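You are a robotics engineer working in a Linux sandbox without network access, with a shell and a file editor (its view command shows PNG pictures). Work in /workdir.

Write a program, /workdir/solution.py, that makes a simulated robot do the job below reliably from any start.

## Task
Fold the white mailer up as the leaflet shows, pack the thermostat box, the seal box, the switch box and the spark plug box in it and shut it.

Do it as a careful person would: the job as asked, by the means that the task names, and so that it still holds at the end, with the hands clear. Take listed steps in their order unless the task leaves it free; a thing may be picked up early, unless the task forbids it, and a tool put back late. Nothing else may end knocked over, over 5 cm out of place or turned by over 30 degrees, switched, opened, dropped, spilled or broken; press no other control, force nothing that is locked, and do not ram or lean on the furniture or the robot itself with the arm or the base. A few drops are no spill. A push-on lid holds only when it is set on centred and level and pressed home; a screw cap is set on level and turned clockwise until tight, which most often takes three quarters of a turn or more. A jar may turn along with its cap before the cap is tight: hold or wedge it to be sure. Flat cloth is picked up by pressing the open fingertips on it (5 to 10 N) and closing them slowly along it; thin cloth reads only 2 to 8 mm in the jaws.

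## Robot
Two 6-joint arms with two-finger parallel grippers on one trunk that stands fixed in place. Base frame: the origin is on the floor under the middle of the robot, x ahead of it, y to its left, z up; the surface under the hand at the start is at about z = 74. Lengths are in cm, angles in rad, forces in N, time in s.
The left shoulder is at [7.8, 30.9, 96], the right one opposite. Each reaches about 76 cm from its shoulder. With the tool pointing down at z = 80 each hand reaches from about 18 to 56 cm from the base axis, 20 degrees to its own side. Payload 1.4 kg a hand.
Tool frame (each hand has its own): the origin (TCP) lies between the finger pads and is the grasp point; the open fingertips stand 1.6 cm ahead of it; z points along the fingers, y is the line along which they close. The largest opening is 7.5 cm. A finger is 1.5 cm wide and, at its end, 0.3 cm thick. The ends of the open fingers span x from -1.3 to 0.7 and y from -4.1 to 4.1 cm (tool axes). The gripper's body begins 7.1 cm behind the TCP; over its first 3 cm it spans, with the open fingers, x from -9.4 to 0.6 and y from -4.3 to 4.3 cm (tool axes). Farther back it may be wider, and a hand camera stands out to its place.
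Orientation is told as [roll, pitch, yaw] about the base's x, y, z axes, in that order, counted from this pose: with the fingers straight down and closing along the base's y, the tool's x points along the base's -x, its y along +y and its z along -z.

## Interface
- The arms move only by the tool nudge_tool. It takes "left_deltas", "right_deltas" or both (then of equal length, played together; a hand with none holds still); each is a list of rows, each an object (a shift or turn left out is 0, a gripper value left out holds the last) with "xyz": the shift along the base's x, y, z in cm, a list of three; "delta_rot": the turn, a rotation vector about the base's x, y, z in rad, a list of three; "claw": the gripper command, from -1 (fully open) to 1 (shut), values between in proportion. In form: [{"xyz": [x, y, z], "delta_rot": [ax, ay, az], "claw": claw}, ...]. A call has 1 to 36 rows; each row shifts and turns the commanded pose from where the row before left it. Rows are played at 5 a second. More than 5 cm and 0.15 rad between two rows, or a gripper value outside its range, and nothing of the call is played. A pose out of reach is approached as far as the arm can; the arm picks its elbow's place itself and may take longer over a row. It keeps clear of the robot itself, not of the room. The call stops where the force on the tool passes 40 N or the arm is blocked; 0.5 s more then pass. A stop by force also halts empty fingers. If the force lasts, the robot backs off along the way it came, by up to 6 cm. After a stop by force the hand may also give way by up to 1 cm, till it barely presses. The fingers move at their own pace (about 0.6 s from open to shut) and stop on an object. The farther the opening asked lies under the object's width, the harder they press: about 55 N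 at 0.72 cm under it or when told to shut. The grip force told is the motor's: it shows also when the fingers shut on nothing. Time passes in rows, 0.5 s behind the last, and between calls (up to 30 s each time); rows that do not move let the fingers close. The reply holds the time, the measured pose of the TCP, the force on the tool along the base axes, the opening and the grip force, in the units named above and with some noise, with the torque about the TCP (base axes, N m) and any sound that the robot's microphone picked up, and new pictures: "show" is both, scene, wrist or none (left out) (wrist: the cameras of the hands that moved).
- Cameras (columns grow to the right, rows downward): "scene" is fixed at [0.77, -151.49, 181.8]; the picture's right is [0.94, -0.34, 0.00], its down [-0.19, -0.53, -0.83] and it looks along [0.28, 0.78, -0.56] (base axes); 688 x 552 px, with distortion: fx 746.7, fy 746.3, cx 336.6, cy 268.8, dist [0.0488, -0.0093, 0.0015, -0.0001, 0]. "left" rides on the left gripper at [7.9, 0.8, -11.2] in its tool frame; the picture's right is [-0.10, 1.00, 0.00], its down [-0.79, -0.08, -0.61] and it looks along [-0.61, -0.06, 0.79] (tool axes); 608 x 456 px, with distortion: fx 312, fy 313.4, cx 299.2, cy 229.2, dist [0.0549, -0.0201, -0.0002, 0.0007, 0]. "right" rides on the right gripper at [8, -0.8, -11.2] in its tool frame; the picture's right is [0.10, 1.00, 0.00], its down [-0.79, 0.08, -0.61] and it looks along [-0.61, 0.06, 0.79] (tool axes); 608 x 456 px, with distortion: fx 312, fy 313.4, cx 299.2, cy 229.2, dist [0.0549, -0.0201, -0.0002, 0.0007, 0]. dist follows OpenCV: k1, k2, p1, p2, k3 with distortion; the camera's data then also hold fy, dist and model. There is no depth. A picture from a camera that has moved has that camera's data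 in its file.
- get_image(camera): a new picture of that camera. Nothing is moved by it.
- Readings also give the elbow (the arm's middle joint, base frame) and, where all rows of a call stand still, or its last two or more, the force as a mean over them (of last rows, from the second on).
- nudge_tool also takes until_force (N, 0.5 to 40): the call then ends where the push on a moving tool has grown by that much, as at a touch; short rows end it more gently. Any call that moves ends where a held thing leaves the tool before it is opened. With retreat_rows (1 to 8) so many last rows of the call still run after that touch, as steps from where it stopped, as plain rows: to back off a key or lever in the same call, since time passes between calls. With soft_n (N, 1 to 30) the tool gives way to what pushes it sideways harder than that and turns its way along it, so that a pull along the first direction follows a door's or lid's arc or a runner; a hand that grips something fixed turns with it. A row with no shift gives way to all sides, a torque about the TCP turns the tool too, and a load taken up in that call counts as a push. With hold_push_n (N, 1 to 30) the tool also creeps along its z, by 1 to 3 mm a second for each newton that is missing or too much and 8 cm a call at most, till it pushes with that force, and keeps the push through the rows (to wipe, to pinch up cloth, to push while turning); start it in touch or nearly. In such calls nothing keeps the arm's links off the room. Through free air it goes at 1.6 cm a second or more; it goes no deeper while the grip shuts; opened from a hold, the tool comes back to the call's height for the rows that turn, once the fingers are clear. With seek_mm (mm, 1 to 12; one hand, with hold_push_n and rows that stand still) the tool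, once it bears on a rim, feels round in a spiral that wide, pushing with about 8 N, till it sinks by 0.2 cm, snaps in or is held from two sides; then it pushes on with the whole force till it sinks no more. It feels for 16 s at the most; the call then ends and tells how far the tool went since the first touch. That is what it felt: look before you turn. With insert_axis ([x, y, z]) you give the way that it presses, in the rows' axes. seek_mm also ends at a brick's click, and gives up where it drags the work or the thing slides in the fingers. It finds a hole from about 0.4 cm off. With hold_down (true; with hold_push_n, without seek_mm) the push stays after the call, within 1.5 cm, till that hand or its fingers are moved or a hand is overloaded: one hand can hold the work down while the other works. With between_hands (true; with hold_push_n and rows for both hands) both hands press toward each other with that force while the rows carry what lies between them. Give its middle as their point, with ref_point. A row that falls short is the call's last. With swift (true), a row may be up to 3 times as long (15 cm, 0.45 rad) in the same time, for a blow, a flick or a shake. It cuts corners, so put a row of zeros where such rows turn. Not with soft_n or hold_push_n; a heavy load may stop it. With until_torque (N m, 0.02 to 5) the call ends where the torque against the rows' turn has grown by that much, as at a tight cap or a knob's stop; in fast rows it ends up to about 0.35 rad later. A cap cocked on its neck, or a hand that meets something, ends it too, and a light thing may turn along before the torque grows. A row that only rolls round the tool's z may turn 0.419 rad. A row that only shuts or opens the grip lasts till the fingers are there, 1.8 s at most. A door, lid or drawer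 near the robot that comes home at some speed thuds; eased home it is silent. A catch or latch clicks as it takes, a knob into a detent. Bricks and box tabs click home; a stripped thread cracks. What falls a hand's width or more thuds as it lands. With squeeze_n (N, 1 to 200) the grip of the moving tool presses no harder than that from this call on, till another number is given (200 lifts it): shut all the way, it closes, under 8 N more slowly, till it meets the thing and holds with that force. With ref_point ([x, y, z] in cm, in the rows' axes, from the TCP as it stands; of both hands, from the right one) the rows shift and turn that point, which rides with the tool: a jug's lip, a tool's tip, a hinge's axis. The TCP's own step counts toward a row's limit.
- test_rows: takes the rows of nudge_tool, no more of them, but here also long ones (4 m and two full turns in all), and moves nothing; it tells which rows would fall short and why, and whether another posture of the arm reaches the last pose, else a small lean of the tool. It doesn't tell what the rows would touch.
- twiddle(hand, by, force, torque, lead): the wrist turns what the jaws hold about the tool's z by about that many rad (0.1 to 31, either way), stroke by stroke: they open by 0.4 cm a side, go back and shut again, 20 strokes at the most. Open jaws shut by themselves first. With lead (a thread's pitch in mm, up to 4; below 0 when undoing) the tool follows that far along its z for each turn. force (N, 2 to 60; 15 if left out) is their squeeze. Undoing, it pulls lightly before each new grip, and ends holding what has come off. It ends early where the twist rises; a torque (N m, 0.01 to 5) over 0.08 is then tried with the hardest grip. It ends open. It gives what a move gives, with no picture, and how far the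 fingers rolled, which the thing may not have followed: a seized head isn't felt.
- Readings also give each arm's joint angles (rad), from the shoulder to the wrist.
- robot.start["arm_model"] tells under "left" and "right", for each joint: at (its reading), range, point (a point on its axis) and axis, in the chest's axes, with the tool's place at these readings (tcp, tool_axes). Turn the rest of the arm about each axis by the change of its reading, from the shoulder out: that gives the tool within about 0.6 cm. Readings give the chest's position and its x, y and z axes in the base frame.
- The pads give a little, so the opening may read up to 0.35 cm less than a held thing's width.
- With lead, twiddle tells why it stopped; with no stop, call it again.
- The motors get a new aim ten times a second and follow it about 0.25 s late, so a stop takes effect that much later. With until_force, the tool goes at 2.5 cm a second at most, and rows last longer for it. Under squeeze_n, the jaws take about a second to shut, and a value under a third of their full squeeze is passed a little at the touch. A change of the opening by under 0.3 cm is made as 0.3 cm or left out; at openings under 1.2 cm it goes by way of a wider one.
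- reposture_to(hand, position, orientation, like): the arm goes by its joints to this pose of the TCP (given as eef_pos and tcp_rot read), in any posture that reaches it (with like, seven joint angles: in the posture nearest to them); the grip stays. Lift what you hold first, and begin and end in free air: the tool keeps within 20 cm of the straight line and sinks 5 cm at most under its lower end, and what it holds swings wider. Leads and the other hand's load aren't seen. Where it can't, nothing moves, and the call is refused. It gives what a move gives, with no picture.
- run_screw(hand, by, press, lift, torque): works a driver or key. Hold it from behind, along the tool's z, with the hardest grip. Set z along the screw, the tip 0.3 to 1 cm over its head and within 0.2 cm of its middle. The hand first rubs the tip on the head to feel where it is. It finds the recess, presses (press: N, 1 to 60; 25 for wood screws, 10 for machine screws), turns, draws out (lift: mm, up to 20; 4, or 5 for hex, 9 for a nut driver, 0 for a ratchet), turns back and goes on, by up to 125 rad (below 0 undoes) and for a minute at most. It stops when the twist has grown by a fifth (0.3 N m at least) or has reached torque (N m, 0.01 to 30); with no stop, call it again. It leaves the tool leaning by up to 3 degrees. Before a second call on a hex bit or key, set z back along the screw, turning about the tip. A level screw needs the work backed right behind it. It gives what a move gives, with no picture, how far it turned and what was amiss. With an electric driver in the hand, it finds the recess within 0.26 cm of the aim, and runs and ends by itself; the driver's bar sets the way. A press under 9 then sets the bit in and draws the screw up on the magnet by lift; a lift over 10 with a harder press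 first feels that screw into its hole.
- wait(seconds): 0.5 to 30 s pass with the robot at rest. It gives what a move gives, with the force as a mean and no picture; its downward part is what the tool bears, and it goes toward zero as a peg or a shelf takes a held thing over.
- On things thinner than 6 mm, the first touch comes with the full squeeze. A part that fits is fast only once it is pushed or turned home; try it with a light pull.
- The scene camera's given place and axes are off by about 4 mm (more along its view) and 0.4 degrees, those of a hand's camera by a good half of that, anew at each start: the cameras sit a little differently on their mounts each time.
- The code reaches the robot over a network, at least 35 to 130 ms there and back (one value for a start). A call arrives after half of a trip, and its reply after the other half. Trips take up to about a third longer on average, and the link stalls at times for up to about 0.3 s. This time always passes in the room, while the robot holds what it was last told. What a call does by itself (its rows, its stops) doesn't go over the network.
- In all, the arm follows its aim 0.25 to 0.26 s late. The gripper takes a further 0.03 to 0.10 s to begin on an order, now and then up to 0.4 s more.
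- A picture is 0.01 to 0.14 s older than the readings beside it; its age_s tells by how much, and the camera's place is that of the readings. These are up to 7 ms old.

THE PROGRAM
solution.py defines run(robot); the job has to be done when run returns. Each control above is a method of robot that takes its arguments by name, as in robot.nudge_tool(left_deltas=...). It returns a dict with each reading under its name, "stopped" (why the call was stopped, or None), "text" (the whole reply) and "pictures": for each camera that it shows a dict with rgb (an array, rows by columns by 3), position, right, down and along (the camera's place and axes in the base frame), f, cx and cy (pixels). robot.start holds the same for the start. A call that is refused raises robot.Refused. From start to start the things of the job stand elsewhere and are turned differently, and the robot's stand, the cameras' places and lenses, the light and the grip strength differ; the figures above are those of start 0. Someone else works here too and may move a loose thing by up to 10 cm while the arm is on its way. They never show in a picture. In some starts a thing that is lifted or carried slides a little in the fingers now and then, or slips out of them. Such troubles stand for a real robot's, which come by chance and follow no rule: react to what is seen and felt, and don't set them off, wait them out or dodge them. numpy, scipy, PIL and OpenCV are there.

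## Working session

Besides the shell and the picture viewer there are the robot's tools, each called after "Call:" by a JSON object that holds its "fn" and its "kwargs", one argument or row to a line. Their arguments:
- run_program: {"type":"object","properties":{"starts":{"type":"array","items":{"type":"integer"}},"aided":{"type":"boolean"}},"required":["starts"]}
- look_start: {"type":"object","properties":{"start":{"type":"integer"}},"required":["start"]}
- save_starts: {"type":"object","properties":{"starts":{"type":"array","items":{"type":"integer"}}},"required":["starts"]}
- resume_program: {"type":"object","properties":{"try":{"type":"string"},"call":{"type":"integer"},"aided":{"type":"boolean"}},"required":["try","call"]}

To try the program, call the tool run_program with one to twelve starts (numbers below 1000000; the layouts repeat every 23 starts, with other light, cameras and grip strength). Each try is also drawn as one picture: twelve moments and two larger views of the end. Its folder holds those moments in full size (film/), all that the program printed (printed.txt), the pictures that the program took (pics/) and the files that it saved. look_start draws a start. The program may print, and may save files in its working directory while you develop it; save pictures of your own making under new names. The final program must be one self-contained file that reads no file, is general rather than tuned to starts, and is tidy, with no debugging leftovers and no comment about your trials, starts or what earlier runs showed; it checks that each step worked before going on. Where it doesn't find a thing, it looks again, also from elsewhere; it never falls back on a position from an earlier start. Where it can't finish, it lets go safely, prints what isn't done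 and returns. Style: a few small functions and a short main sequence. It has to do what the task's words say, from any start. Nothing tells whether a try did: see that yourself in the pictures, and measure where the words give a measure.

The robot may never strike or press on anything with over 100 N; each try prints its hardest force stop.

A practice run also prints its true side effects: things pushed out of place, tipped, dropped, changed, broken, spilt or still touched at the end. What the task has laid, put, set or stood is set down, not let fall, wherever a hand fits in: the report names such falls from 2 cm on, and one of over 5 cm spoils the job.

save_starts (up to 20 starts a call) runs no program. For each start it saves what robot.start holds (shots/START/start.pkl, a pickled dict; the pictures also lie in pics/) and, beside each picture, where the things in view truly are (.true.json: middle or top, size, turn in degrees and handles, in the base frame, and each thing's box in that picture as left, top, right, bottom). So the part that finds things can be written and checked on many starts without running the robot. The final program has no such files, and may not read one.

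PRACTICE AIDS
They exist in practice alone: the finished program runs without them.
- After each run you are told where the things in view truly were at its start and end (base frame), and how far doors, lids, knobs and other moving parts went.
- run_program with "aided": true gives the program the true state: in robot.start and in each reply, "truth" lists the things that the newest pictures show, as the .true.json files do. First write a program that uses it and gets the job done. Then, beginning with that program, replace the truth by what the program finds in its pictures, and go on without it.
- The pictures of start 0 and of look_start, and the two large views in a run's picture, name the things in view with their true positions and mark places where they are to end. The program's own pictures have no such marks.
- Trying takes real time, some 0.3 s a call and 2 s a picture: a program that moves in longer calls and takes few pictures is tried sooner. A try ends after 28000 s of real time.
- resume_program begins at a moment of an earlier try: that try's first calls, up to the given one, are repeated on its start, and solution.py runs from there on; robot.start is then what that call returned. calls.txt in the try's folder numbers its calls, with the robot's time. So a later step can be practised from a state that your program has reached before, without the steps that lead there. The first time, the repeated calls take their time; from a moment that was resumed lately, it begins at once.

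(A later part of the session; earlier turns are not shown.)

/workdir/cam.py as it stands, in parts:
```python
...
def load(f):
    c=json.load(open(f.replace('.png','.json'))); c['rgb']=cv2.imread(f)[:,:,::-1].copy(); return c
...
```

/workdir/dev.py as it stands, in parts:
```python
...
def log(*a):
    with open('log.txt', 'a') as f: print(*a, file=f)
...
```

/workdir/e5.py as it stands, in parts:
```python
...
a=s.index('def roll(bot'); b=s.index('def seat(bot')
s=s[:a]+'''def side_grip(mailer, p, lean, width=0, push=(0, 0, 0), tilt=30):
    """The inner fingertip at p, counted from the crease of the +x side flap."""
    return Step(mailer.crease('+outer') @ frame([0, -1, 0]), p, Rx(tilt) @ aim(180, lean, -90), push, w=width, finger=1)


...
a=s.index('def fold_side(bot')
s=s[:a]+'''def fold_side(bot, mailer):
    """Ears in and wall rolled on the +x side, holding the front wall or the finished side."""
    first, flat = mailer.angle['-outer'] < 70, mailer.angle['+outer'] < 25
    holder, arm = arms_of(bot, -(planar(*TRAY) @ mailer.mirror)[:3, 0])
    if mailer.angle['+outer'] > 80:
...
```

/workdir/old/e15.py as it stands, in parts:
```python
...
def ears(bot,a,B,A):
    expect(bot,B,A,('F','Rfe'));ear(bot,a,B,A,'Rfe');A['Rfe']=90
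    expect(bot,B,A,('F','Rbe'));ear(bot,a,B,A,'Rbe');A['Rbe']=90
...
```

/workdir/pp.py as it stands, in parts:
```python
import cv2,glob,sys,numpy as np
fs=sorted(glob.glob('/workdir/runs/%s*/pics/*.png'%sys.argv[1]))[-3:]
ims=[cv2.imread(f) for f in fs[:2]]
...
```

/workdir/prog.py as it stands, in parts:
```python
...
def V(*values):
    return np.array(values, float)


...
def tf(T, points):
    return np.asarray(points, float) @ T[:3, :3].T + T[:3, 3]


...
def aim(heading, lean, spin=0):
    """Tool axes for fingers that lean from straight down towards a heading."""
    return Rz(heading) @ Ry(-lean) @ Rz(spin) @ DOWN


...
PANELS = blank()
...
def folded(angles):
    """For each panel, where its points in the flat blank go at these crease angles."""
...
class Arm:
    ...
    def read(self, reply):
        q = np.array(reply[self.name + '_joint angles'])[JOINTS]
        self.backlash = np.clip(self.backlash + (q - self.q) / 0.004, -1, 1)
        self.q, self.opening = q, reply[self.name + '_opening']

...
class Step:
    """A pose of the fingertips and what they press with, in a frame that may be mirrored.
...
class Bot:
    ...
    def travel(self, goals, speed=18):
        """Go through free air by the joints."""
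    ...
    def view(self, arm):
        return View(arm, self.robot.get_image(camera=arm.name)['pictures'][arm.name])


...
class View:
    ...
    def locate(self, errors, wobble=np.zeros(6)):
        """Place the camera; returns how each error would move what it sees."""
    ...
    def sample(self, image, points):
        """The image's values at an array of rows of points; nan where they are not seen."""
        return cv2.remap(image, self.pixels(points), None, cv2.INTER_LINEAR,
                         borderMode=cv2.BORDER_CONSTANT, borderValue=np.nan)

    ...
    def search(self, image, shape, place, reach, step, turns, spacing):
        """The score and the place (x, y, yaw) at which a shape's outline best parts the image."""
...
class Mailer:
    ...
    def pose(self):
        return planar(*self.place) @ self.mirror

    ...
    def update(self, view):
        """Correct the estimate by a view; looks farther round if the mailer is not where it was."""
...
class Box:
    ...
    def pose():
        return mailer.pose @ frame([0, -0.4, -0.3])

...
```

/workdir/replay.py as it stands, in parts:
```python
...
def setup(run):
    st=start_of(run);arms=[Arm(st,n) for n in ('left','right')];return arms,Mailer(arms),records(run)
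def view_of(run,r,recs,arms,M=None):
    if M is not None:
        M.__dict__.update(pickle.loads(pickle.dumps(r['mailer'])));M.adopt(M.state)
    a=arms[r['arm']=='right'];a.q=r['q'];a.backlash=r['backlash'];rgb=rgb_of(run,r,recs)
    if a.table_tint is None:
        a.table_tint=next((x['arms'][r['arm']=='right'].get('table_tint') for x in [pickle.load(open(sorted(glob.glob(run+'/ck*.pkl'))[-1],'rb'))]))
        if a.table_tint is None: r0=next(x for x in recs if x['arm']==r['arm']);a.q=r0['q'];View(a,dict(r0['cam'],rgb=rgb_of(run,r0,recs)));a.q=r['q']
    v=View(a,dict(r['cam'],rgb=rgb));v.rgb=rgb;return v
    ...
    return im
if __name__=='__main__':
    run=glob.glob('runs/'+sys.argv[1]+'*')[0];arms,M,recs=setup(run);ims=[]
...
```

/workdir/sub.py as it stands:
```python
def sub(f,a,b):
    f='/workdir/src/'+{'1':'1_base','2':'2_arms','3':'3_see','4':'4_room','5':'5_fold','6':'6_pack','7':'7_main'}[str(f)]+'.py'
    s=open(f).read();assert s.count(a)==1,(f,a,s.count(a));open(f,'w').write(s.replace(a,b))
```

View /tmp/a.png

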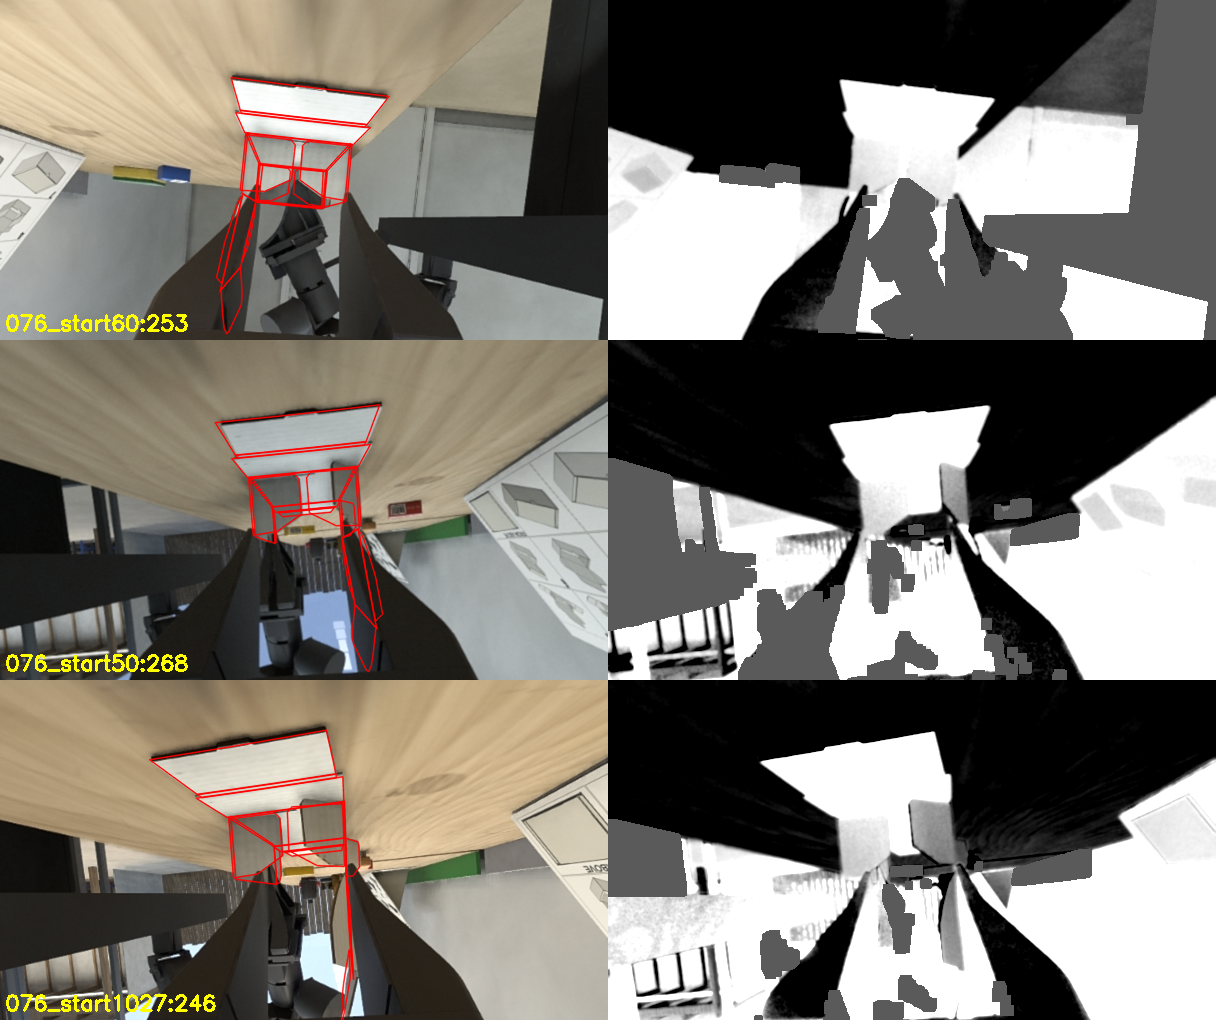

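```bash
cd /workdir && cat src/1_base.py | sed -n 60,165p; cat > ea2.py <<'E'
import sys,glob,re,os,json
import cv2,numpy as np
ims=[]
for run in sorted(glob.glob('runs/071_*')+glob.glob('runs/076_*')):
    last=None
    for f in sorted(glob.glob(run+'/pics/*.json')):
        if 'scene' in f or 'true' in f: continue
        c=json.load(open(f));c=c.get('camera',c)
        p=np.array(c['position']);al=np.array(c['along'])
        if 0: print(f,p,al)
        side='left' if 'left' in f else 'right'
        if abs(p[0]-41.5)<3.5 and 34<abs(p[1])<42 and p[2]<83.5 and abs(al[0])<.2 and side!=last:
            last=side
            im=cv2.imread(f[:-4]+'png')[30:250,170:420].copy();cv2.putText(im,run[5:]+side[0],(2,14),0,.45,(0,0,255),1);ims.append(im)
print(len(ims));k=6
ims+=[ims[0]*0]*(-len(ims)%k);cv2.imwrite('/tmp/a.png',np.vstack([np.hstack(ims[i:i+k]) for i in range(0,len(ims),k)]))
E
python3 - <<'E'
from replay import *
arms,M,recs=setup('runs/076_start50');r=[x for x in recs if x['n']==268][0];print(r['cam']['position'],r['cam']['along'])
E
python3 ea2.py
```

```text
def tf(T, points):
    return np.asarray(points, float) @ T[:3, :3].T + T[:3, 3]


def planar(x, y, yaw):
    return frame([x, y, TABLE], Rz(yaw))


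def about(p, R):
    """The turn R about the point p."""
    return frame(p, R) @ frame(-V(*p))


def between(A, B, share):
    turn = rotation(share * rotvec(B[:3, :3] @ A[:3, :3].T))
    return frame(A[:3, 3] * (1 - share) + B[:3, 3] * share, turn @ A[:3, :3])


def gap(A, B):
    """Distance and angle (rad) between two poses."""
    return np.linalg.norm(A[:3, 3] - B[:3, 3]), np.linalg.norm(rotvec(B[:3, :3] @ A[:3, :3].T))


def polar(angle, radius):
    return V(radius * np.cos(angle * D), 0, radius * np.sin(angle * D))


def wrap(angle):
    return (angle + 180) % 360 - 180


def handedness(T):
    return np.sign(np.linalg.det(T))


WORLD = np.eye(4)
FLOOR = planar(0, 0, 0)
MIRROR = np.diag([-1., 1, 1, 1])
DOWN = np.diag([-1., 1, -1])


def aim(heading, lean, spin=0):
    """Tool axes for fingers that lean from straight down towards a heading."""
    return Rz(heading) @ Ry(-lean) @ Rz(spin) @ DOWN


# ---------------------------------------------------------------- the mailer's shape

def symmetric(half):
    return half + [(-x, y) for x, y in half[::-1]]


def blank():
    """Panels of the flat blank: parent, a point of the crease, heading from it, outline.

    The origin is the middle of the bottom and y points to the lid. Of the paired panels,
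    those on the +x side begin with '+'.
    """
    panels = {
        'bottom': (None, (0, 0), 0, symmetric([(8.83, -5.15), (8.83, 5.15)])),
        'front': ('bottom', (0, -5.15), -90, symmetric([(8.49, -10.85), (8.49, -5.15)])),
        'back': ('bottom', (0, 5.15), 90, symmetric([(8.49, 5.15), (8.49, 10.95)])),
        'lid': ('back', (0, 10.95), 90, symmetric([(7.72, 10.95), (7.72, 20.91)])),
        'tuck': ('lid', (0, 20.91), 90, symmetric(
            [(7.35, 20.91), (7.35, 23.8), (7.04, 24.95), (6.2, 25.8), (5.03, 26.1)]))}
    ear = [(8.49, 5.4), (12.9, 5.4), (13.3, 5.85), (13.3, 9.13), (10.85, 10.55), (8.49, 10.72)]
    wing = [(7.72, 11.2), (8.9, 11.42), (10, 12.03), (11.1, 13.1), (12.7, 15.42), (12.7, 18.5),
            (7.72, 20.15)]
    for side, sign in (('+', 1), ('-', -1)):
        for name, parent, outline in (
                ('front ear', 'front', [(x, -y) for x, y in ear]),
                ('back ear', 'back', ear),
                ('outer', 'bottom', [(8.83, -5.24), (14.64, -5.24), (14.64, 5.24), (8.83, 5.24)]),
                ('top', side + 'outer', [(14.64, -4.8), (15.32, -4.8), (15.32, 4.8), (14.64, 4.8)]),
                ('inner', side + 'top', [(15.32, -4.8), (20.95, -4.55), (20.95, 4.55), (15.32, 4.8)]),
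                ('wing', 'lid', wing)):
            outline = [(sign * x, y) for x, y in outline]
            panels[side + name] = (parent, (outline[0][0], 0), 90 - 90 * sign, outline)
    return panels


PANELS = blank()
FLAPS = list(PANELS)[1:]
THICK = 0.3
HINGES = {name: frame([*p, THICK / 2], Rz(heading)) for name, (_, p, heading, _) in PANELS.items()}


def folded(angles):
    """For each panel, where its points in the flat blank go at these crease angles."""
    places = {'bottom': WORLD}
    for name in FLAPS:
        fold = HINGES[name] @ frame(R=Ry(-angles.get(name, 0))) @ inv(HINGES[name])
        places[name] = places[PANELS[name][0]] @ fold
    return places


def crease(name, places):
    """Frame on a crease: x runs out along the unfolded flap, z the way it folds."""
    return places[PANELS[name][0]] @ HINGES[name]


def carried_by(name):
    """A flap and all panels that turn with it."""
    return [name] + [n for child in FLAPS if PANELS[child][0] == name for n in carried_by(child)]


[43.83 39.26 82.47] [-0.12 -0.99 -0.01]
21
```

View /tmp/a.png

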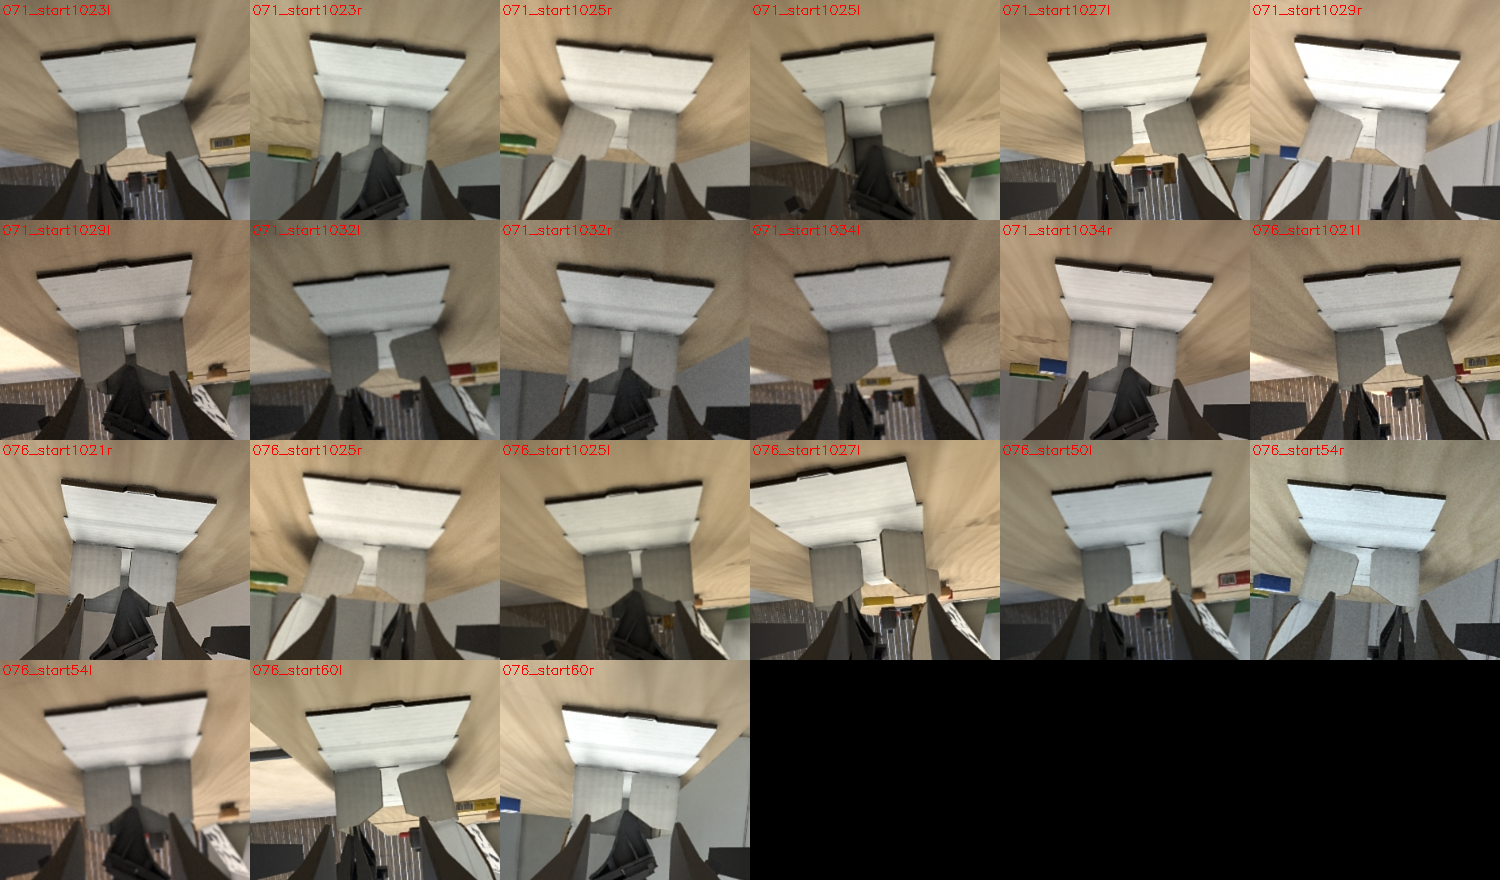

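```bash
cd /workdir && cat > ears.py <<'E'
import sys,glob,re
for run in sorted(sum([glob.glob('runs/%s_*'%r) for r in sys.argv[1:]],[])):
    try: L=open(run+'/log.txt').read().split('\n')
    except: continue
    out=[];cur=None;T={}
    for l in L:
        if ' see ' in l or '|' not in l: continue
        ch=dict((k,int(v)) for k,v in re.findall(r'(\w+)=(-?\d+)',l.split('|')[1]));T.update(ch)
        if re.search(r'fold_ears:\d+>fold_in:\d+>approach',l) and cur is None: cur={'n':0,'w':0,'pk':{}}
        if cur is not None:
            if 'sweep' in l: cur['n']+=1
            for k,v in ch.items():
                if k[1:] in('fe','be'): cur['pk'][k]=max(cur['pk'].get(k,-99),v)
                if k[1:]=='w': cur['w']=max(cur['w'],v)
            if re.search(r'fold_ears:\d+>fold_in:\d+ ',l):
                k=max(cur['pk'],key=cur['pk'].get) if cur['pk'] else '?'
                out.append('%s %d>%s n%d%s'%(k,cur['pk'].get(k,0),T.get(k),cur['n'],' w%d'%cur['w'] if cur['w']>4 else ''));cur=None
    if out: print(run[5:].replace('start',''),'|'.join(out[:4]))
E
python3 ears.py 060 061 062 063 064 065 066 067 068 072 076
```

```text
061_2 ? 0>None n0|? 0>None n0|? 0>None n0|? 0>None n0
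061_4 ? 0>None n0|? 0>None n0|? 0>None n0|? 0>None n0
061_5 ? 0>None n0|Lbe -37>-37 n0|? 0>None n0|? 0>None n0
061_7 ? 0>None n0|Lbe -41>-41 n0|? 0>None n0|Rbe -42>-42 n0
061_8 ? 0>None n0|? 0>None n0|? 0>None n0|? 0>None n0
061_9 ? 0>None n0|? 0>None n0|? 0>None n0|? 0>None n0
063_10 ? 0>None n0|? 0>None n0|? 0>None n0|? 0>None n0
063_11 ? 0>None n0|? 0>None n0|? 0>None n0|? 0>None n0
063_12 ? 0>None n0|? 0>None n0
063_2 ? 0>None n0|? 0>None n0 w5|? 0>None n0|? 0>None n0
063_4 ? 0>None n0|? 0>None n0 w9|? 0>None n0|? 0>None n0
063_7 ? 0>None n0|? 0>None n0 w5|? 0>None n0|? 0>None n0
064_11 ? 0>None n0|? 0>None n0|? 0>None n0|? 0>None n0
064_12 ? 0>None n0|? 0>None n0|? 0>None n0|? 0>None n0
064_13 ? 0>None n0|? 0>None n0|? 0>None n0|? 0>None n0
064_14 ? 0>None n0|? 0>None n0|? 0>None n0|? 0>None n0
064_2 ? 0>None n0|? 0>None n0|? 0>None n0|? 0>None n0
064_7 ? 0>None n0|? 0>None n0|? 0>None n0|? 0>None n0
065_15 ? 0>None n0|? 0>None n0|? 0>None n0|? 0>None n0
065_16 ? 0>None n0|? 0>None n0|? 0>None n0|Lfe 90>90 n0
065_17 ? 0>None n0|? 0>None n0|? 0>None n0|? 0>None n0
065_18 ? 0>None n0|? 0>None n0|? 0>None n0|? 0>None n0
065_19 ? 0>None n0|? 0>None n0
065_20 ? 0>None n0|? 0>None n0|? 0>None n0|? 0>None n0
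066_19 ? 0>None n0|? 0>None n0|? 0>None n0|? 0>None n0
067_21 ? 0>None n0|? 0>None n0
067_22 ? 0>None n0|? 0>None n0|? 0>None n0|? 0>None n0
067_23 ? 0>None n0|? 0>None n0|? 0>None n0|? 0>None n0
067_24 ? 0>None n0|? 0>None n0 w9|? 0>None n0|? 0>None n0
067_26 ? 0>None n0|? 0>None n0|? 0>None n0|? 0>None n0
067_29 ? 0>None n0|? 0>None n0|? 0>None n0|? 0>None n0
068_28 ? 0>None n0|? 0>None n0|? 0>None n0|? 0>None n0
068_37 ? 0>None n0|? 0>None n0|? 0>None n0|? 0>None n0
068_42 ? 0>None n0|? 0>None n0|? 0>None n0|? 0>None n0 w11
068_44 ? 0>None n0|? 0>None n0|? 0>None n0|? 0>None n0
068_46 ? 0>None n0|? 0>None n0|? 0>None n0|? 0>None n0
068_47 ? 0>None n0|? 0>None n0 w5|? 0>None n0|? 0>None n0
072_1025 ? 0>None n0|? 0>None n0|? 0>None n0|? 0>None n0
072_1027 ? 0>None n0|? 0>None n0|? 0>None n0|? 0>None n0
076_1021 ? 0>None n0|? 0>None n0|? 0>None n0|? 0>None n0 w5
076_1025 ? 0>None n0|? 0>None n0|? 0>None n0|? 0>None n0
076_1027 ? 0>None n0|? 0>None n0|? 0>None n0|? 0>None n0
076_50 ? 0>None n0|? 0>None n0 w7
076_54 ? 0>None n0|? 0>None n0 w7|? 0>None n0|? 0>None n0
076_60 ? 0>None n0|? 0>None n0 w9|? 0>None n0|Lfe 90>90 n0
```

```bash
cd /workdir && sed -i "s/if re.search(r'fold_ears:\\\\d+>fold_in:\\\\d+ ',l):/if cur['n'] and re.search(r'fold_ears:\\\\d+>fold_in:\\\\d+ ',l):/" ears.py && python3 ears.py 063 064 065 066 067 068 072 076
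```

```text
063_10 Rfe 159>91 n8|Rbe 143>82 n8|Lfe 155>155 n8|Lbe 154>154 n8
063_11 Lfe 156>89 n8|Lbe 146>83 n8|Rfe 156>156 n8|Rbe 146>146 n11
063_12 Rfe 154>88 n8|Rbe 144>82 n8
063_2 Lfe 158>91 n8|Lbe 138>79 n8 w5|Rfe 156>89 n8|Rbe 152>88 n9
063_4 Lfe 155>89 n8|Lbe 139>80 n9 w9|Rfe 156>89 n8|Rbe 151>151 n9
063_7 Lfe 155>89 n8|Lbe 141>80 n8 w5|Rfe 157>90 n8|Rbe 149>149 n9
064_11 Lfe 155>89 n8|Lbe 143>81 n8|Rfe 152>152 n8|Rbe 150>150 n8
064_12 Rfe 157>90 n8|Rbe 146>83 n8|Lfe 156>156 n8|Lbe 150>150 n8
064_13 Rfe 158>90 n8|Rbe 147>84 n8|Lfe 154>154 n8|Lbe 152>152 n8
064_14 Lfe 154>88 n8|Lbe 142>81 n8|Lfe 152>89 n7|Rfe 156>89 n8
064_2 Lfe 151>86 n8|Lbe 147>83 n8|Rfe 161>161 n8|Rbe 153>153 n9
064_7 Lfe 152>87 n8|Lbe 140>82 n9|Rfe 154>88 n8|Rbe 151>151 n11
065_15 Lfe 149>85 n8|Lbe 145>83 n8|Rfe 157>90 n8|Rbe 150>85 n8
065_16 Lfe 152>87 n8|Lbe 143>81 n8|Rfe 158>158 n8|Rbe 148>148 n8
065_17 Rfe 159>91 n8|Rbe 142>81 n8|Lfe 154>154 n8|Lbe 152>152 n8
065_18 Lfe 156>88 n8|Lbe 144>82 n8|Rfe 157>157 n8|Rbe 154>154 n8
065_19 Lfe 151>86 n8|Lbe 140>82 n9
065_20 Lfe 152>87 n8|Lbe 141>80 n8|Rfe 156>88 n8|Rbe 152>152 n9
066_19 Lfe 151>86 n8|Lbe 140>80 n8|Rfe 152>87 n8|Rbe 148>148 n8
067_21 Rfe 157>90 n8|Rbe 143>82 n8
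067_22 Lfe 157>90 n8|Lbe 143>83 n9|Rfe 161>161 n8|Rbe 152>152 n9
067_23 Rfe 158>90 n8|Rbe 142>81 n8|Lfe 156>89 n8|Lbe 150>150 n8
067_24 Rfe 157>90 n8|Rbe 134>78 n9 w9|Lfe 163>163 n8|Lbe 150>150 n9
067_26 Lfe 152>87 n8|Lbe 142>81 n8|Rfe 155>155 n8|Rbe 153>153 n10
067_29 Lfe 158>90 n8|Lbe 143>82 n8|Rfe 161>161 n8|Rbe 146>146 n8
068_28 Lfe 154>88 n8|Lbe 142>81 n8|Rfe 155>89 n8|Rbe 151>151 n8
068_37 Lfe 158>90 n8|Lbe 145>83 n8|Rfe 155>155 n8|Rbe 151>151 n8
068_42 Lfe 157>90 n8|Lbe 145>83 n9|Rfe 158>91 n8|Rbe 147>147 n9 w11
068_44 Rfe 157>90 n8|Rbe 143>82 n8|Lfe 154>154 n8|Lbe 150>150 n8
068_46 Rfe 162>93 n8|Rbe 143>82 n8|Lfe 151>151 n8|Lbe 149>149 n8
068_47 Rfe 155>88 n8|Rbe 139>80 n9 w5|Lfe 154>154 n8|Lbe 155>155 n8
072_1025 Rfe 159>91 n8|Rbe 145>83 n8|Lfe 154>154 n8|Lbe 152>152 n8
072_1027 Lfe 152>87 n8|Lbe 144>82 n8|Rfe 156>156 n8|Rbe 148>148 n8
076_1021 Lfe 158>90 n8|Lbe 141>80 n9 w8|Rfe 158>90 n8|Rbe 157>157 n9 w12
076_1025 Rfe 157>90 n8|Rbe 145>83 n8|Lfe 152>152 n9|Lbe 150>150 n8
076_1027 Lfe 158>90 n8|Lbe 77>43 n13 w57|Lfe 148>90 n8|Lbe 107>61 n9 w80
076_50 Lfe 152>87 n8|Lfe 100>83 n9 w7
076_54 Rfe 159>91 n8|Rbe 137>79 n9 w7|Lfe 160>92 n8|Lbe 158>158 n9 w16
076_60 Lfe 151>86 n8|Lbe 134>78 n9 w9|Rfe 163>94 n8|Rbe 152>152 n9 w12
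```

```bash
cd /workdir && for s in 54 1021 1025 60; do echo "== $s"; awk '/^## 4/{p=1} p' runs/076_start$s/log.txt | sed -E 's/fold_side:[0-9]+>//; s/ cpu [0-9.]+//' | grep -E 'raise_side:132[89]|roll|seat:1361|catch|NOT OK' | cut -c1-130 | head -20; done; sed -n 1,297p src/2_arms.py | grep -n "def " 
```

```text
== 54
307 t525 raise_side:1328 R(9.9 -0.6 8.8)e(-0.8 -0.1 0.7)F(0 3 -1)o4.21 | Ro=86 B=85 Rbe=89 
308 t528 raise_side:1329 R(7.8 -1.2 5.5)e(-0.5 -0.4 0.1)F(1 -3 7)o3.30 | Ro=80 Rt=92 Ri=12 
309 t530 roll:1346 R(6.6 -1.0 1.6)e(-0.9 0.0 0.3)F(1 -2 3)o3.30 | Ro=89 Rt=98 Ri=54 B=88 
310 t532 roll:1347 R(7.9 -0.8 1.6)e(-0.6 0.2 0.4)F(-1 -1 2)o0.91 | Rt=71 Ri=110 >>['stopped in row 3 (left hand): the force on the
STUCK roll:1347>stopped_row:437 stopped in row 3 (left hand): the force on the tool passed its limit at 40 N (the readings are fro
335 t576 catch_side:1338>approach:855>travel:336 R(7.6 -0.6 13.9)e(-0.8 0.1 0.6)F(-0 4 1)o3.67 |  
336   see r catch_side:1338>approach:856>check_place:846 0.70 ok err(-0.93 0.04 0.6) sd 0.17 back 87/91 +front ear 82/90 +back ear
337 t580 catch_side:1339 R(7.9 -0.6 5.5)e(-0.6 0.1 0.2)F(0 0 2)o3.67 | Ri=106 
338 t583 roll:1346 R(7.4 -1.4 1.2)e(-0.1 -0.4 -0.1)F(2 -3 2)o3.41 | Rt=67 Ri=88 
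339 t584 roll:1347 R(8.6 -1.3 1.1)e(0.2 -0.3 -0.1)F(-1 2 0)o0.91 | Ri=111 
340 t585 roll:1349>grip:454 R(8.4 -1.4 1.1)e(0.2 -0.3 -0.1)F(-2 1 0)o0.86 |  
346 t594 seat:1361 R(8.4 -2.0 2.2)e(-0.1 -1.0 -0.0)F(0 -3 20)o0.86 |  
352 t603 seat:1361 R(8.6 -2.2 0.9)e(0.1 -1.2 -1.3)F(-1 2 15)o0.94 | Rt=84 Ri=96 >>['heard: click']
402 t690 raise_side:1328 L(10.3 -0.6 8.5)e(-0.4 -0.1 0.4)F(1 3 0)o4.16 | Lo=90 
403 t693 raise_side:1329 L(8.3 -0.8 5.4)e(-0.0 -0.0 0.0)F(1 -3 6)o3.28 | Li=12 Lt=94 Lo=84 
404 t696 roll:1346 L(7.6 -0.4 1.9)e(0.1 0.6 0.6)F(3 -2 3)o3.30 | Li=54 Lt=98 Lo=89 
405 t697 roll:1347 L(8.5 -0.3 1.8)e(0.1 0.7 0.6)F(-1 2 -0)o0.96 | Li=110 Lt=70 
406 t698 roll:1349>grip:454 L(8.2 -0.5 1.8)e(0.1 0.7 0.6)F(-0 3 -0)o0.86 |  
412 t707 seat:1361 L(8.5 -1.4 1.6)e(-0.0 -0.4 -0.6)F(-1 -1 14)o0.96 | Li=98 Lt=82 >>['heard: click']
== 1021
329 t537 raise_side:1328 L(9.8 -0.8 8.8)e(-0.9 -0.3 0.6)F(1 4 -1)o4.24 | Lo=89 Lbe=89 B=86 
330 t540 raise_side:1329 L(8.0 -1.1 5.5)e(-0.3 -0.3 0.1)F(3 -3 7)o3.30 | Lo=79 Lt=93 Li=12 
331 t542 roll:1346 L(6.7 -0.9 1.7)e(-0.7 0.1 0.5)F(3 -2 3)o3.30 | Lo=89 Lt=98 Li=54 B=89 
332 t543 roll:1347 L(8.1 -0.7 1.7)e(-0.4 0.3 0.5)F(-3 2 0)o0.92 | Lt=70 Li=110 
333 t544 roll:1349>grip:454 L(7.8 -0.8 1.7)e(-0.4 0.3 0.5)F(-4 2 -2)o0.86 |  
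339 t552 seat:1361 L(8.1 -1.4 1.7)e(-0.4 -0.4 -0.5)F(-2 -1 13)o0.97 | Lt=81 Li=100 >>['heard: click']
389 t636 raise_side:1328 R(10.3 -0.7 8.5)e(-0.4 -0.2 0.3)F(1 4 -0)o4.22 | Ro=90 
390 t639 raise_side:1329 R(8.4 -1.0 5.4)e(0.1 -0.2 0.0)F(2 -3 6)o3.25 | Ri=12 Rt=93 Ro=83 
391 t641 roll:1346 R(7.4 -0.4 2.0)e(-0.1 0.6 0.7)F(3 -3 4)o3.28 | Ri=54 Rt=98 Ro=89 
392 t643 roll:1347 R(8.6 -0.3 1.9)e(0.2 0.7 0.7)F(-2 1 1)o0.90 | Ri=111 Rt=69 
393 t644 roll:1349>grip:454 R(8.3 -0.4 1.9)e(0.2 0.7 0.7)F(-0 1 0)o0.86 |  
399 t656 seat:1361 R(8.5 -1.6 1.0)e(-0.0 -0.6 -1.2)F(-2 2 10)o1.32 | Ri=105 
405 t664 seat:1361 R(8.7 -1.3 2.3)e(0.2 -0.3 0.1)F(1 -1 23)o0.88 | Ri=99 Rt=81 >>['heard: click']
== 1025
280 t472 raise_side:1328 R(10.3 -0.8 8.8)e(-0.4 -0.3 0.6)F(0 3 -1)o4.18 | B=86 Rbe=89 Ro=86 
281 t475 raise_side:1329 R(8.2 -1.3 5.5)e(-0.1 -0.5 0.1)F(2 -3 6)o3.32 | Rt=93 Ri=11 Ro=81 
282 t478 roll:1346 R(6.7 -0.8 1.9)e(-0.7 0.2 0.6)F(2 -2 2)o3.32 | Ri=56 Ro=89 
283 t479 roll:1347 R(8.1 -0.5 1.9)e(-0.3 0.5 0.7)F(-3 2 1)o0.92 | Rt=70 Ri=110 
284 t480 roll:1349>grip:454 R(7.8 -0.6 1.9)e(-0.4 0.5 0.7)F(-4 1 0)o0.88 |  
290 t489 seat:1361 R(8.1 -2.2 0.9)e(-0.4 -1.2 -1.3)F(-4 2 6)o0.99 | Rt=81 Ri=99 >>['heard: click']
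340 t573 raise_side:1328 L(10.3 -0.5 8.5)e(-0.4 -0.1 0.3)F(-0 4 -1)o4.18 | Lo=88 
341 t576 raise_side:1329 L(8.2 -0.9 5.4)e(-0.1 -0.2 0.1)F(2 -3 6)o3.30 | Li=11 Lt=93 Lo=82 
342 t578 roll:1346 L(7.0 -0.5 2.0)e(-0.4 0.5 0.7)F(3 -2 3)o3.32 | Li=52 Lbe=89 Lt=98 Lo=89 
343 t580 roll:1347 L(8.3 -0.3 1.9)e(-0.2 0.7 0.6)F(-2 3 0)o1.03 | Li=108 Lt=70 
344 t581 roll:1349>grip:454 L(8.0 -0.4 1.9)e(-0.2 0.7 0.6)F(-3 3 0)o0.86 |  
350 t589 seat:1361 L(8.0 -1.3 2.4)e(-0.5 -0.3 0.2)F(0 -3 22)o0.88 | Li=106 Lt=74 
356 t597 seat:1361 L(8.3 -1.3 1.8)e(-0.2 -0.3 -0.4)F(-0 -2 21)o0.95 | Li=100 Lt=81 >>['heard: click']
== 60
200 t351 raise_side:1328 L(10.1 -0.8 8.6)e(-0.7 -0.3 0.4)F(-0 3 -0)o4.24 | B=84 Lo=88 Lbe=89 
201 t354 raise_side:1329 L(7.7 -1.0 5.5)e(-0.6 -0.2 0.2)F(2 -3 7)o3.31 | Lo=84 Lt=89 Li=14 
202 t357 roll:1346 L(6.8 -0.7 1.6)e(-0.7 0.3 0.4)F(3 -2 4)o3.31 | Lo=89 Lt=98 Li=55 
203 t358 roll:1347 L(8.0 -0.5 1.6)e(-0.4 0.5 0.4)F(-3 1 -2)o0.89 | Lt=71 Li=109 
204 t359 roll:1349>grip:454 L(7.8 -0.5 1.6)e(-0.4 0.5 0.4)F(-2 2 -3)o0.85 |  
210 t368 seat:1361 L(8.2 -1.7 0.6)e(-0.2 -0.7 -1.6)F(-3 1 6)o0.97 | B=88 Lt=82 Li=98 >>['heard: click']
9:def camera_frame(picture):
17:    def __init__(self, start, name):
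38:    def chain(self, q):
48:    def error_terms(self, q):
57:    def tip(self, q):
61:    def jacobian(self, q):
65:    def compliance(self):
69:    def ik(self, T, q, slack=0.12):
84:    def solve(self, T, slack=0.12):
92:    def bearing(self, p):
95:    def read(self, reply):
100:    def order(self, q, wrench):
107:    def learn_friction(self):
113:def claw(width):
124:    def __init__(self, base, p, R, push=(0, 0, 0), w=None, finger=0, ask=None, rows=1,
133:def lifted(step, dz):
137:def here(arm, **options):
145:    def __init__(self, robot):
151:    def other(self, arm):
154:    def take(self, reply):
160:    def travel(self, goals, speed=18):
173:    def regain(self, arm):
182:    def plan(self, arm, steps, speed):
200:    def both(self, moves, speed=3, **options):
203:    def move(self, arm, *steps, free=False, **options):
209:    def firmly(self, moves, most=10, **options):
219:    def play(self, plans, rest=1, **options):
235:    def send(self, orders, **options):
259:    def stopped_row(self):
274:    def settle(self, arm):
287:    def grip(self, arm, width, squeeze=200):
291:    def wait(self, seconds):
294:    def view(self, arm):
```

```bash
cd /workdir && sed -n 100,297p src/2_arms.py; grep -E '^(30[3-9]|31[0-2]) ' runs/076_start54/log.txt | sed -E 's/fold_side:[0-9]+>//' | cut -c1-520; grep -E '^ *(309|310)\b' runs/076_start54/calls.txt | cut -c1-600
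```

```text
    def order(self, q, wrench):
        """The command that holds the soft joints at q against their friction and a load."""
        back, forth = self.friction
        lag = (forth + back + self.running * (forth - back)) / 2
        spring = self.jacobian(q).T @ wrench / STIFFNESS
        return np.clip(q + lag + spring + self.bias, self.low + 0.005, self.high - 0.005)

    def learn_friction(self):
        for j in np.flatnonzero((np.abs(self.travelled) > 0.004) & (np.abs(self.running) == 1)):
            way = int(self.running[j] > 0), j
            self.friction[way] += 0.6 * np.clip(self.ordered[j] - self.q[j] - self.friction[way], -0.01, 0.01)


def claw(width):
    return float(np.clip(1 - 2 * width / OPEN, -1, 1))


class Step:
    """A pose of the fingertips and what they press with, in a frame that may be mirrored.

    finger (1 or -1) puts that one pad at p; ask is an opening to order in place of w;
    along is the direction in which the arm's own, adapted load acts.
    """

    def __init__(self, base, p, R, push=(0, 0, 0), w=None, finger=0, ask=None, rows=1,
                 twist=(0, 0, 0), along=(0, 0, 0)):
        hand, axes = handedness(base), base[:3, :3]
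        pad = R @ V(0, finger * (w or 0) / 2, 0)
        self.T = base @ frame(p - pad, R) @ np.diag([1, hand, 1, 1])
        self.wrench = np.r_[axes @ push, hand * axes @ (np.cross(pad, push) + twist)]
        self.w, self.rows, self.along = w if ask is None else ask, rows, axes @ along


def lifted(step, dz):
    return Step(WORLD, step.T[:3, 3] + V(0, 0, dz), step.T[:3, :3], w=step.w)


def here(arm, **options):
    T = arm.tip(arm.goal)
    return Step(WORLD, T[:3, 3], T[:3, :3], **options)


class Bot:
    """Plays fingertip paths on the two arms."""

    def __init__(self, robot):
        self.robot = robot
        self.left, self.right = self.arms = [Arm(robot.start, name) for name in ('left', 'right')]
        self.heard, self.retrying, self.busy = '', False, self.left
        self.take(robot.start)

    def other(self, arm):
        return self.left if arm is self.right else self.right

    def take(self, reply):
        self.reply = reply
        self.heard += ' '.join(re.findall(r'heard:.*', reply['text']))
        for arm in self.arms:
            arm.read(reply)

    def travel(self, goals, speed=18):
        """Go through free air by the joints."""
        plans = {}
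        for arm, step in goals.items():
            q = arm.solve(step.T)
            if q is None:
                raise Stuck('a pose is out of reach')
            self.regain(arm)
            rows = max(gap(arm.tip(arm.goal), step.T)[0] / speed / 0.2, np.abs(q - arm.goal).max() / 0.12)
            end = np.r_[q, step.wrench, arm.claw if step.w is None else claw(step.w)]
            plans[arm] = np.linspace(np.r_[arm.goal, arm.wrench, arm.claw], end, int(rows) + 3)
        self.play(plans)

    def regain(self, arm):
        """A stop leaves the commanded pose only roughly known: set it anew."""
        with suppress(self.robot.Refused):
            if not arm.in_step:
                self.take(self.robot.reposture_to(
                    hand=arm.name, position=list(arm.command[:3, 3]), like=self.reply[arm.name + '_joint angles'],
                    orientation=list(Rotation.from_matrix(arm.command[:3, :3] @ DOWN).as_euler('xyz'))))
                arm.in_step = True

    def plan(self, arm, steps, speed):
        """Rows of joint angles, wrench and claw along straight lines."""
        T, q = arm.tip(arm.goal), arm.goal
        rows = [np.r_[q, arm.wrench, arm.claw]]
        for step in steps:
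            distance, angle = gap(T, step.T)
            count = max(step.rows, int(np.ceil(max(distance, angle * 22) / (speed * 0.2))))
            first = rows[-1][6:]
            last = np.r_[step.wrench + np.r_[arm.load * step.along, 0, 0, 0],
                         first[-1] if step.w is None else claw(step.w)]
            for share in np.arange(1, count + 1) / count:
                q = arm.ik(between(T, step.T, share), q)
                if q is None:
                    raise Stuck('a pose is out of reach')
                rows.append(np.r_[q, first + (last - first) * share])
            T = step.T
        return np.array(rows)

    def both(self, moves, speed=3, **options):
        self.play({arm: self.plan(arm, steps, speed) for arm, steps in moves.items()}, **options)

    def move(self, arm, *steps, free=False, **options):
        """free tells that nothing is touched, so what the arm lags is friction."""
        self.both({arm: steps}, **options)
        if free:
            arm.learn_friction()

    def firmly(self, moves, most=10, **options):
        """Move, and make up for what the arms gave way with up to so many newtons."""
        self.both(moves, **options)
        for arm in moves:
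            error = arm.goal - arm.q
            arm.running = np.where(np.abs(error) > 0.003, np.sign(error), arm.running)
            bias = arm.bias + 0.7 * error
            force = np.linalg.solve(arm.compliance(), arm.jacobian(arm.q)[:3] @ bias)
            arm.bias = bias * most / max(most, np.linalg.norm(force))

    def play(self, plans, rest=1, **options):
        count = max(len(plan) for plan in plans.values())
        orders = {}
        for arm, plan in plans.items():
            times = np.linspace(0, len(plan) - 1, count)
            plan = np.stack([np.interp(times, np.arange(len(plan)), column) for column in plan.T], 1)
            Q, rows = plan[:, :6], []
            for k in range(1, count):
                change = np.clip((Q[min(k + 1, count - 1)] - Q[k - 1]) / 0.0015, -1, 1)
                arm.running = np.clip(arm.running + change, -1, 1)
                rows.append((arm.order(Q[k], plan[k, 6:12]), plan[k, 12]))
            orders[arm] = rows + rows[-1:] * rest
            arm.goal, arm.travelled, arm.wrench = Q[-1], Q[-1] - Q[max(0, count - 5)], plan[-1, 6:12]
            arm.ordered, arm.claw = rows[-1]
        self.send(orders, **options)

    def send(self, orders, **options):
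        """Turn joint commands into calls of at most 36 rows."""
        self.busy = next(iter(orders))
        done, count = 0, len(orders[self.busy])
        while done < count:
            rows, sources = {arm: [] for arm in orders}, []
            while done < count:
                poses = {arm: arm.chain(order[done][0])[0] for arm, order in orders.items()}
                parts = 1 + int(max(np.max(V(*gap(arm.command, T)) / V(4.8, 0.145)) for arm, T in poses.items()))
                if len(sources) + parts > 36:
                    break
                for arm, T in poses.items():
                    rows[arm] += parts * [{
                        'xyz': list((T - arm.command)[:3, 3] / parts), 'claw': float(orders[arm][done][1]),
                        'delta_rot': list(rotvec(T[:3, :3] @ arm.command[:3, :3].T) / parts)}]
                    arm.command = T
                sources += parts * [done]
                done += 1
            self.take(self.robot.nudge_tool(**{arm.name + '_deltas': rows[arm] for arm in rows}, **options))
            if self.reply['stopped'] or 'out of reach' in self.reply['text']:
                done = sources[self.stopped_row() - 1]
                for arm in self.arms:
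                    orders.setdefault(arm, count * [(arm.ordered, arm.claw)])

    def stopped_row(self):
        """Take over the poses after a stop; only card slipping off the fingers is harmless."""
        why = self.reply['stopped'] or 'the arm fell short'
        for arm in self.arms:
            turn = Rotation.from_euler('xyz', self.reply[arm.name + '_tcp_rot']).as_matrix()
            arm.command, arm.in_step = frame(self.reply[arm.name + '_eef_pos'], turn @ DOWN), False
        slipped = 'left the tool' in why
        if slipped and not any(arm.taken_at for arm in self.arms):
            return int(re.search(r'row (\d+)', why).group(1))
        for arm in self.arms:
            arm.taken_at = None if slipped else arm.taken_at
            arm.goal = arm.ordered = arm.q
            arm.wrench = arm.bias = np.zeros(6)
        raise Stuck(why)

    def settle(self, arm):
        """Nudge the joints that friction has left short of their goal."""
        for _ in range(4):
            error = arm.goal - arm.q
            short = np.abs(error) > V(1.5, 1.5, 2.5, 5, 5, 10) / 1000
            if not short.any():
                return
            arm.running = np.where(short, np.sign(error), 0)
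            arm.ordered = arm.order(np.where(short, arm.goal, arm.q), arm.wrench)
            self.send({arm: 3 * [(arm.ordered, arm.claw)]})
            for j in np.flatnonzero(short):
                arm.friction[int(error[j] > 0), j] += 0.7 * np.clip(arm.goal[j] - arm.q[j], -0.01, 0.01)

    def grip(self, arm, width, squeeze=200):
        arm.claw = claw(width)
        self.send({arm: 2 * [(arm.ordered, arm.claw)]}, squeeze_n=squeeze)

    def wait(self, seconds):
        self.take(self.robot.wait(seconds=seconds))

    def view(self, arm):
        return View(arm, self.robot.get_image(camera=arm.name)['pictures'][arm.name])


303   see r raise_side:1322>approach:856>check_place:846 0.91 ok err(-0.93 -0.06 0.7) sd 0.16 cpu 0.1 tuck 19/14 +front ear 87/91 +back ear 87/79 -wing -4/0
304 t517 raise_side:1325 L(-5.0 -5.1 4.2)e(-0.2 -0.1 -0.3)F(-1 -1 -0)o0.26 | M(41.6 0.2 -89 z1.0 t5) 
305 t520 raise_side:1326 R(19.5 -0.9 0.8)e(0.1 0.1 -0.2)F(3 3 -3)o0.00 | M(41.5 0.5 -89 z0.9 t5) 
306 t522 raise_side:1327 L(-5.0 -5.9 2.8)e(-0.5 -0.5 -0.4)F(-4 1 20)o0.26 R(19.5 -1.0 2.3)e(0.0 0.0 -0.3)F(2 2 -2)o0.00 | M(41.4 0.3 -89 z0.2 t0) Ro=10 Rt=5 Ri=5 
307 t525 raise_side:1328 R(9.9 -0.6 8.8)e(-0.8 -0.1 0.7)F(0 3 -1)o4.21 | Ro=86 B=85 Rbe=89 
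308 t528 raise_side:1329 R(7.8 -1.2 5.5)e(-0.5 -0.4 0.1)F(1 -3 7)o3.30 | Ro=80 Rt=92 Ri=12 
309 t530 roll:1346 R(6.6 -1.0 1.6)e(-0.9 0.0 0.3)F(1 -2 3)o3.30 | Ro=89 Rt=98 Ri=54 B=88 
310 t532 roll:1347 R(7.9 -0.8 1.6)e(-0.6 0.2 0.4)F(-1 -1 2)o0.91 | Rt=71 Ri=110 >>['stopped in row 3 (left hand): the force on the tool passed its limit at 40 N (the readings are from after the stop); the commanded pose is now the measured one']
311 t533 back_off:1583>let_go:1566 R(7.5 -0.9 1.6)e(-0.1 -0.0 -0.0)F(-2 1 -2)o0.91 |  
312 t534 back_off:1583>let_go:1571>release:933>grip:454 R(7.4 -0.8 1.7)e(-0.2 0.0 0.1)F(-2 1 -1)o2.91 |  
309 530.3 s nudge_tool
310 532.2 s nudge_tool
```

```bash
cd /workdir && cp -r src bak/src_076 && cat > e11.py <<'E'
from sub import sub
sub(5,"""    ears = {'+front ear': (-7.9, lambda share: aim(180, 55)),
            '+back ear': (7.9, lambda share: aim(168 - 30 * share, 55, 14 - 10 * share))}
""","""    ears = {'+front ear': (-7.9, 3.1, lambda share: aim(180, 55)),
            '+back ear': (8.2, 3.7, lambda share: aim(168 - 30 * share, 55, 14 - 10 * share))}
""")
sub(5,"""            y, axes = ears[flap]
            fold_in(bot, mailer, arm, flap, y, 3.1, axes, min(mailer.angle[flap], -5) - 24, 152)
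""","""            fold_in(bot, mailer, arm, flap, *ears[flap], min(mailer.angle[flap], -5) - 24, 152)
""")
sub(3,"""        self.locate(arm.errors)
        if arm.table_tint""","""        self.brightness = np.log(light + 5)
        self.locate(arm.errors)
        if arm.table_tint""")
E
python3 e11.py && ./build && cat > ec.py <<'E'
import sys,glob,re,os
from replay import *
def scores(M,view,ear,cap=0.12):
    wall=PANELS[ear][0];sign=V(1,1 if wall=='back' else -1,1)
    lines=[np.r_[np.linspace((9.6,5.4+d,0),(12.6,5.4+d,0),7),np.linspace((13.3-d,6,0),(13.3-d,8.2,0),7)]*sign for d in (0.25,-0.25)]
    out={}
    for angle in range(-30,111,5):
        for lean in range(-10,11,2):
            T=M.pose@folded(M.angle|{ear:angle,wall:M.angle[wall]+lean})[ear]
            a,b=view.sample(view.brightness,tf(T,lines))
            c=np.clip(np.nan_to_num(b-a),-cap,cap)/cap
            out[angle,lean]=c.mean()
    return out
if __name__=='__main__':
  for run in sorted(sum([glob.glob('runs/%s*'%r) for r in sys.argv[1:]],[])):
    arms,M,recs=setup(run);k=0
    for r in recs:
        if re.search(r'fold_ears:\d+$',r['where']):
            k+=1
            if k>int(os.environ.get('K',7)): break
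            v=view_of(run,r,recs,arms,M);M.update(v);v.locate(v.arm.errors);o=[]
            for ear in ('+front ear','+back ear'):
                s=scores(M,v,ear);key='RL'[int(M.mirror[0,0]<0)]+ear[1]+'e'
                i=max((x for x in s if x[0]>=60),key=s.get);u=max((x for x in s if x[0]<55),key=s.get)
                o.append('%s%4.0f%s in %.2f(%d,%d) out %.2f(%d,%d)'%(key,r['T'].get(key,999),' ' if key in r['fresh'] else '?',s[i],*i,s[u],*u))
            print(run[5:].replace('start',''),r['n'],' | '.join(o))
E
K=3 python3 ec.py 072 076
cat > x3.py <<'E'

_fold_in = fold_in
def fold_in(bot, mailer, arm, flap, *a):
    if 'ear' in flap:
        bot.travel({arm: Step(mailer.pose, V(24, 0, 7), aim(180, 55), w=4)})
        mailer.update(bot.view(arm))
    return _fold_in(bot, mailer, arm, flap, *a)
E
```

```text
072_1025 300 Rfe  84  in 1.00(70,6) out 0.62(0,10) | Rbe  83? in 0.98(85,4) out 0.78(-10,10)
072_1025 364 Lfe  76? in 1.00(65,8) out 0.63(35,2) | Lbe 152? in 1.00(65,4) out 0.64(25,4)
072_1027 268 Lfe  82  in 1.00(65,8) out 0.66(20,-8) | Lbe  82? in 1.00(70,4) out 0.84(-15,10)
072_1027 332 Rfe  71? in 1.00(65,8) out 0.64(40,6) | Rbe 148? in 1.00(65,6) out 0.63(15,-2)
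076_1021 317 Lfe  85  in 1.00(70,4) out 0.66(25,-10) | Lbe  80? in 1.00(70,0) out 0.71(-5,10)
076_1021 382 Rfe  80? in 1.00(70,8) out 0.64(20,-10) | Rbe 158? in 1.00(65,6) out 0.61(25,8)
076_1025 268 Rfe  88  in 1.00(75,4) out 0.62(5,6) | Rbe  83? in 0.98(75,2) out 0.81(-10,10)
076_1025 333 Lfe  81? in 1.00(70,4) out 0.65(45,2) | Lbe 150? in 1.00(65,4) out 0.65(25,6)
076_1027 246 Lfe  90? in 1.00(75,6) out 0.67(50,6) | Lbe  43? in 0.46(60,8) out 1.00(40,4)
076_1027 307 Lfe  90  in 1.00(65,2) out 0.64(20,-10) | Lbe  61? in 1.00(60,2) out 0.61(40,6)
076_50 268 Lfe  83? in 1.00(70,4) out 0.70(40,-2) | Lbe  36? in 0.42(60,10) out 1.00(35,2)
076_54 295 Rfe  83  in 1.00(75,6) out 0.77(20,-10) | Rbe  79? in 1.00(80,2) out 0.67(-5,6)
076_54 395 Lfe  75? in 1.00(65,6) out 0.63(35,-2) | Lbe 158? in 1.00(65,4) out 0.69(30,-4)
076_60 188 Lfe  69  in 1.00(65,4) out 0.68(45,-2) | Lbe  78? in 1.00(70,-2) out 0.64(40,10)
076_60 253 Rfe  93? in 0.99(75,6) out 0.63(50,0) | Rbe 153? in 0.98(75,6) out 0.64(30,0)
076_60 266 Rfe 153? in 0.98(80,6) out 0.64(50,0) | Rbe  88? in 0.98(70,8) out 0.65(40,-2)
```

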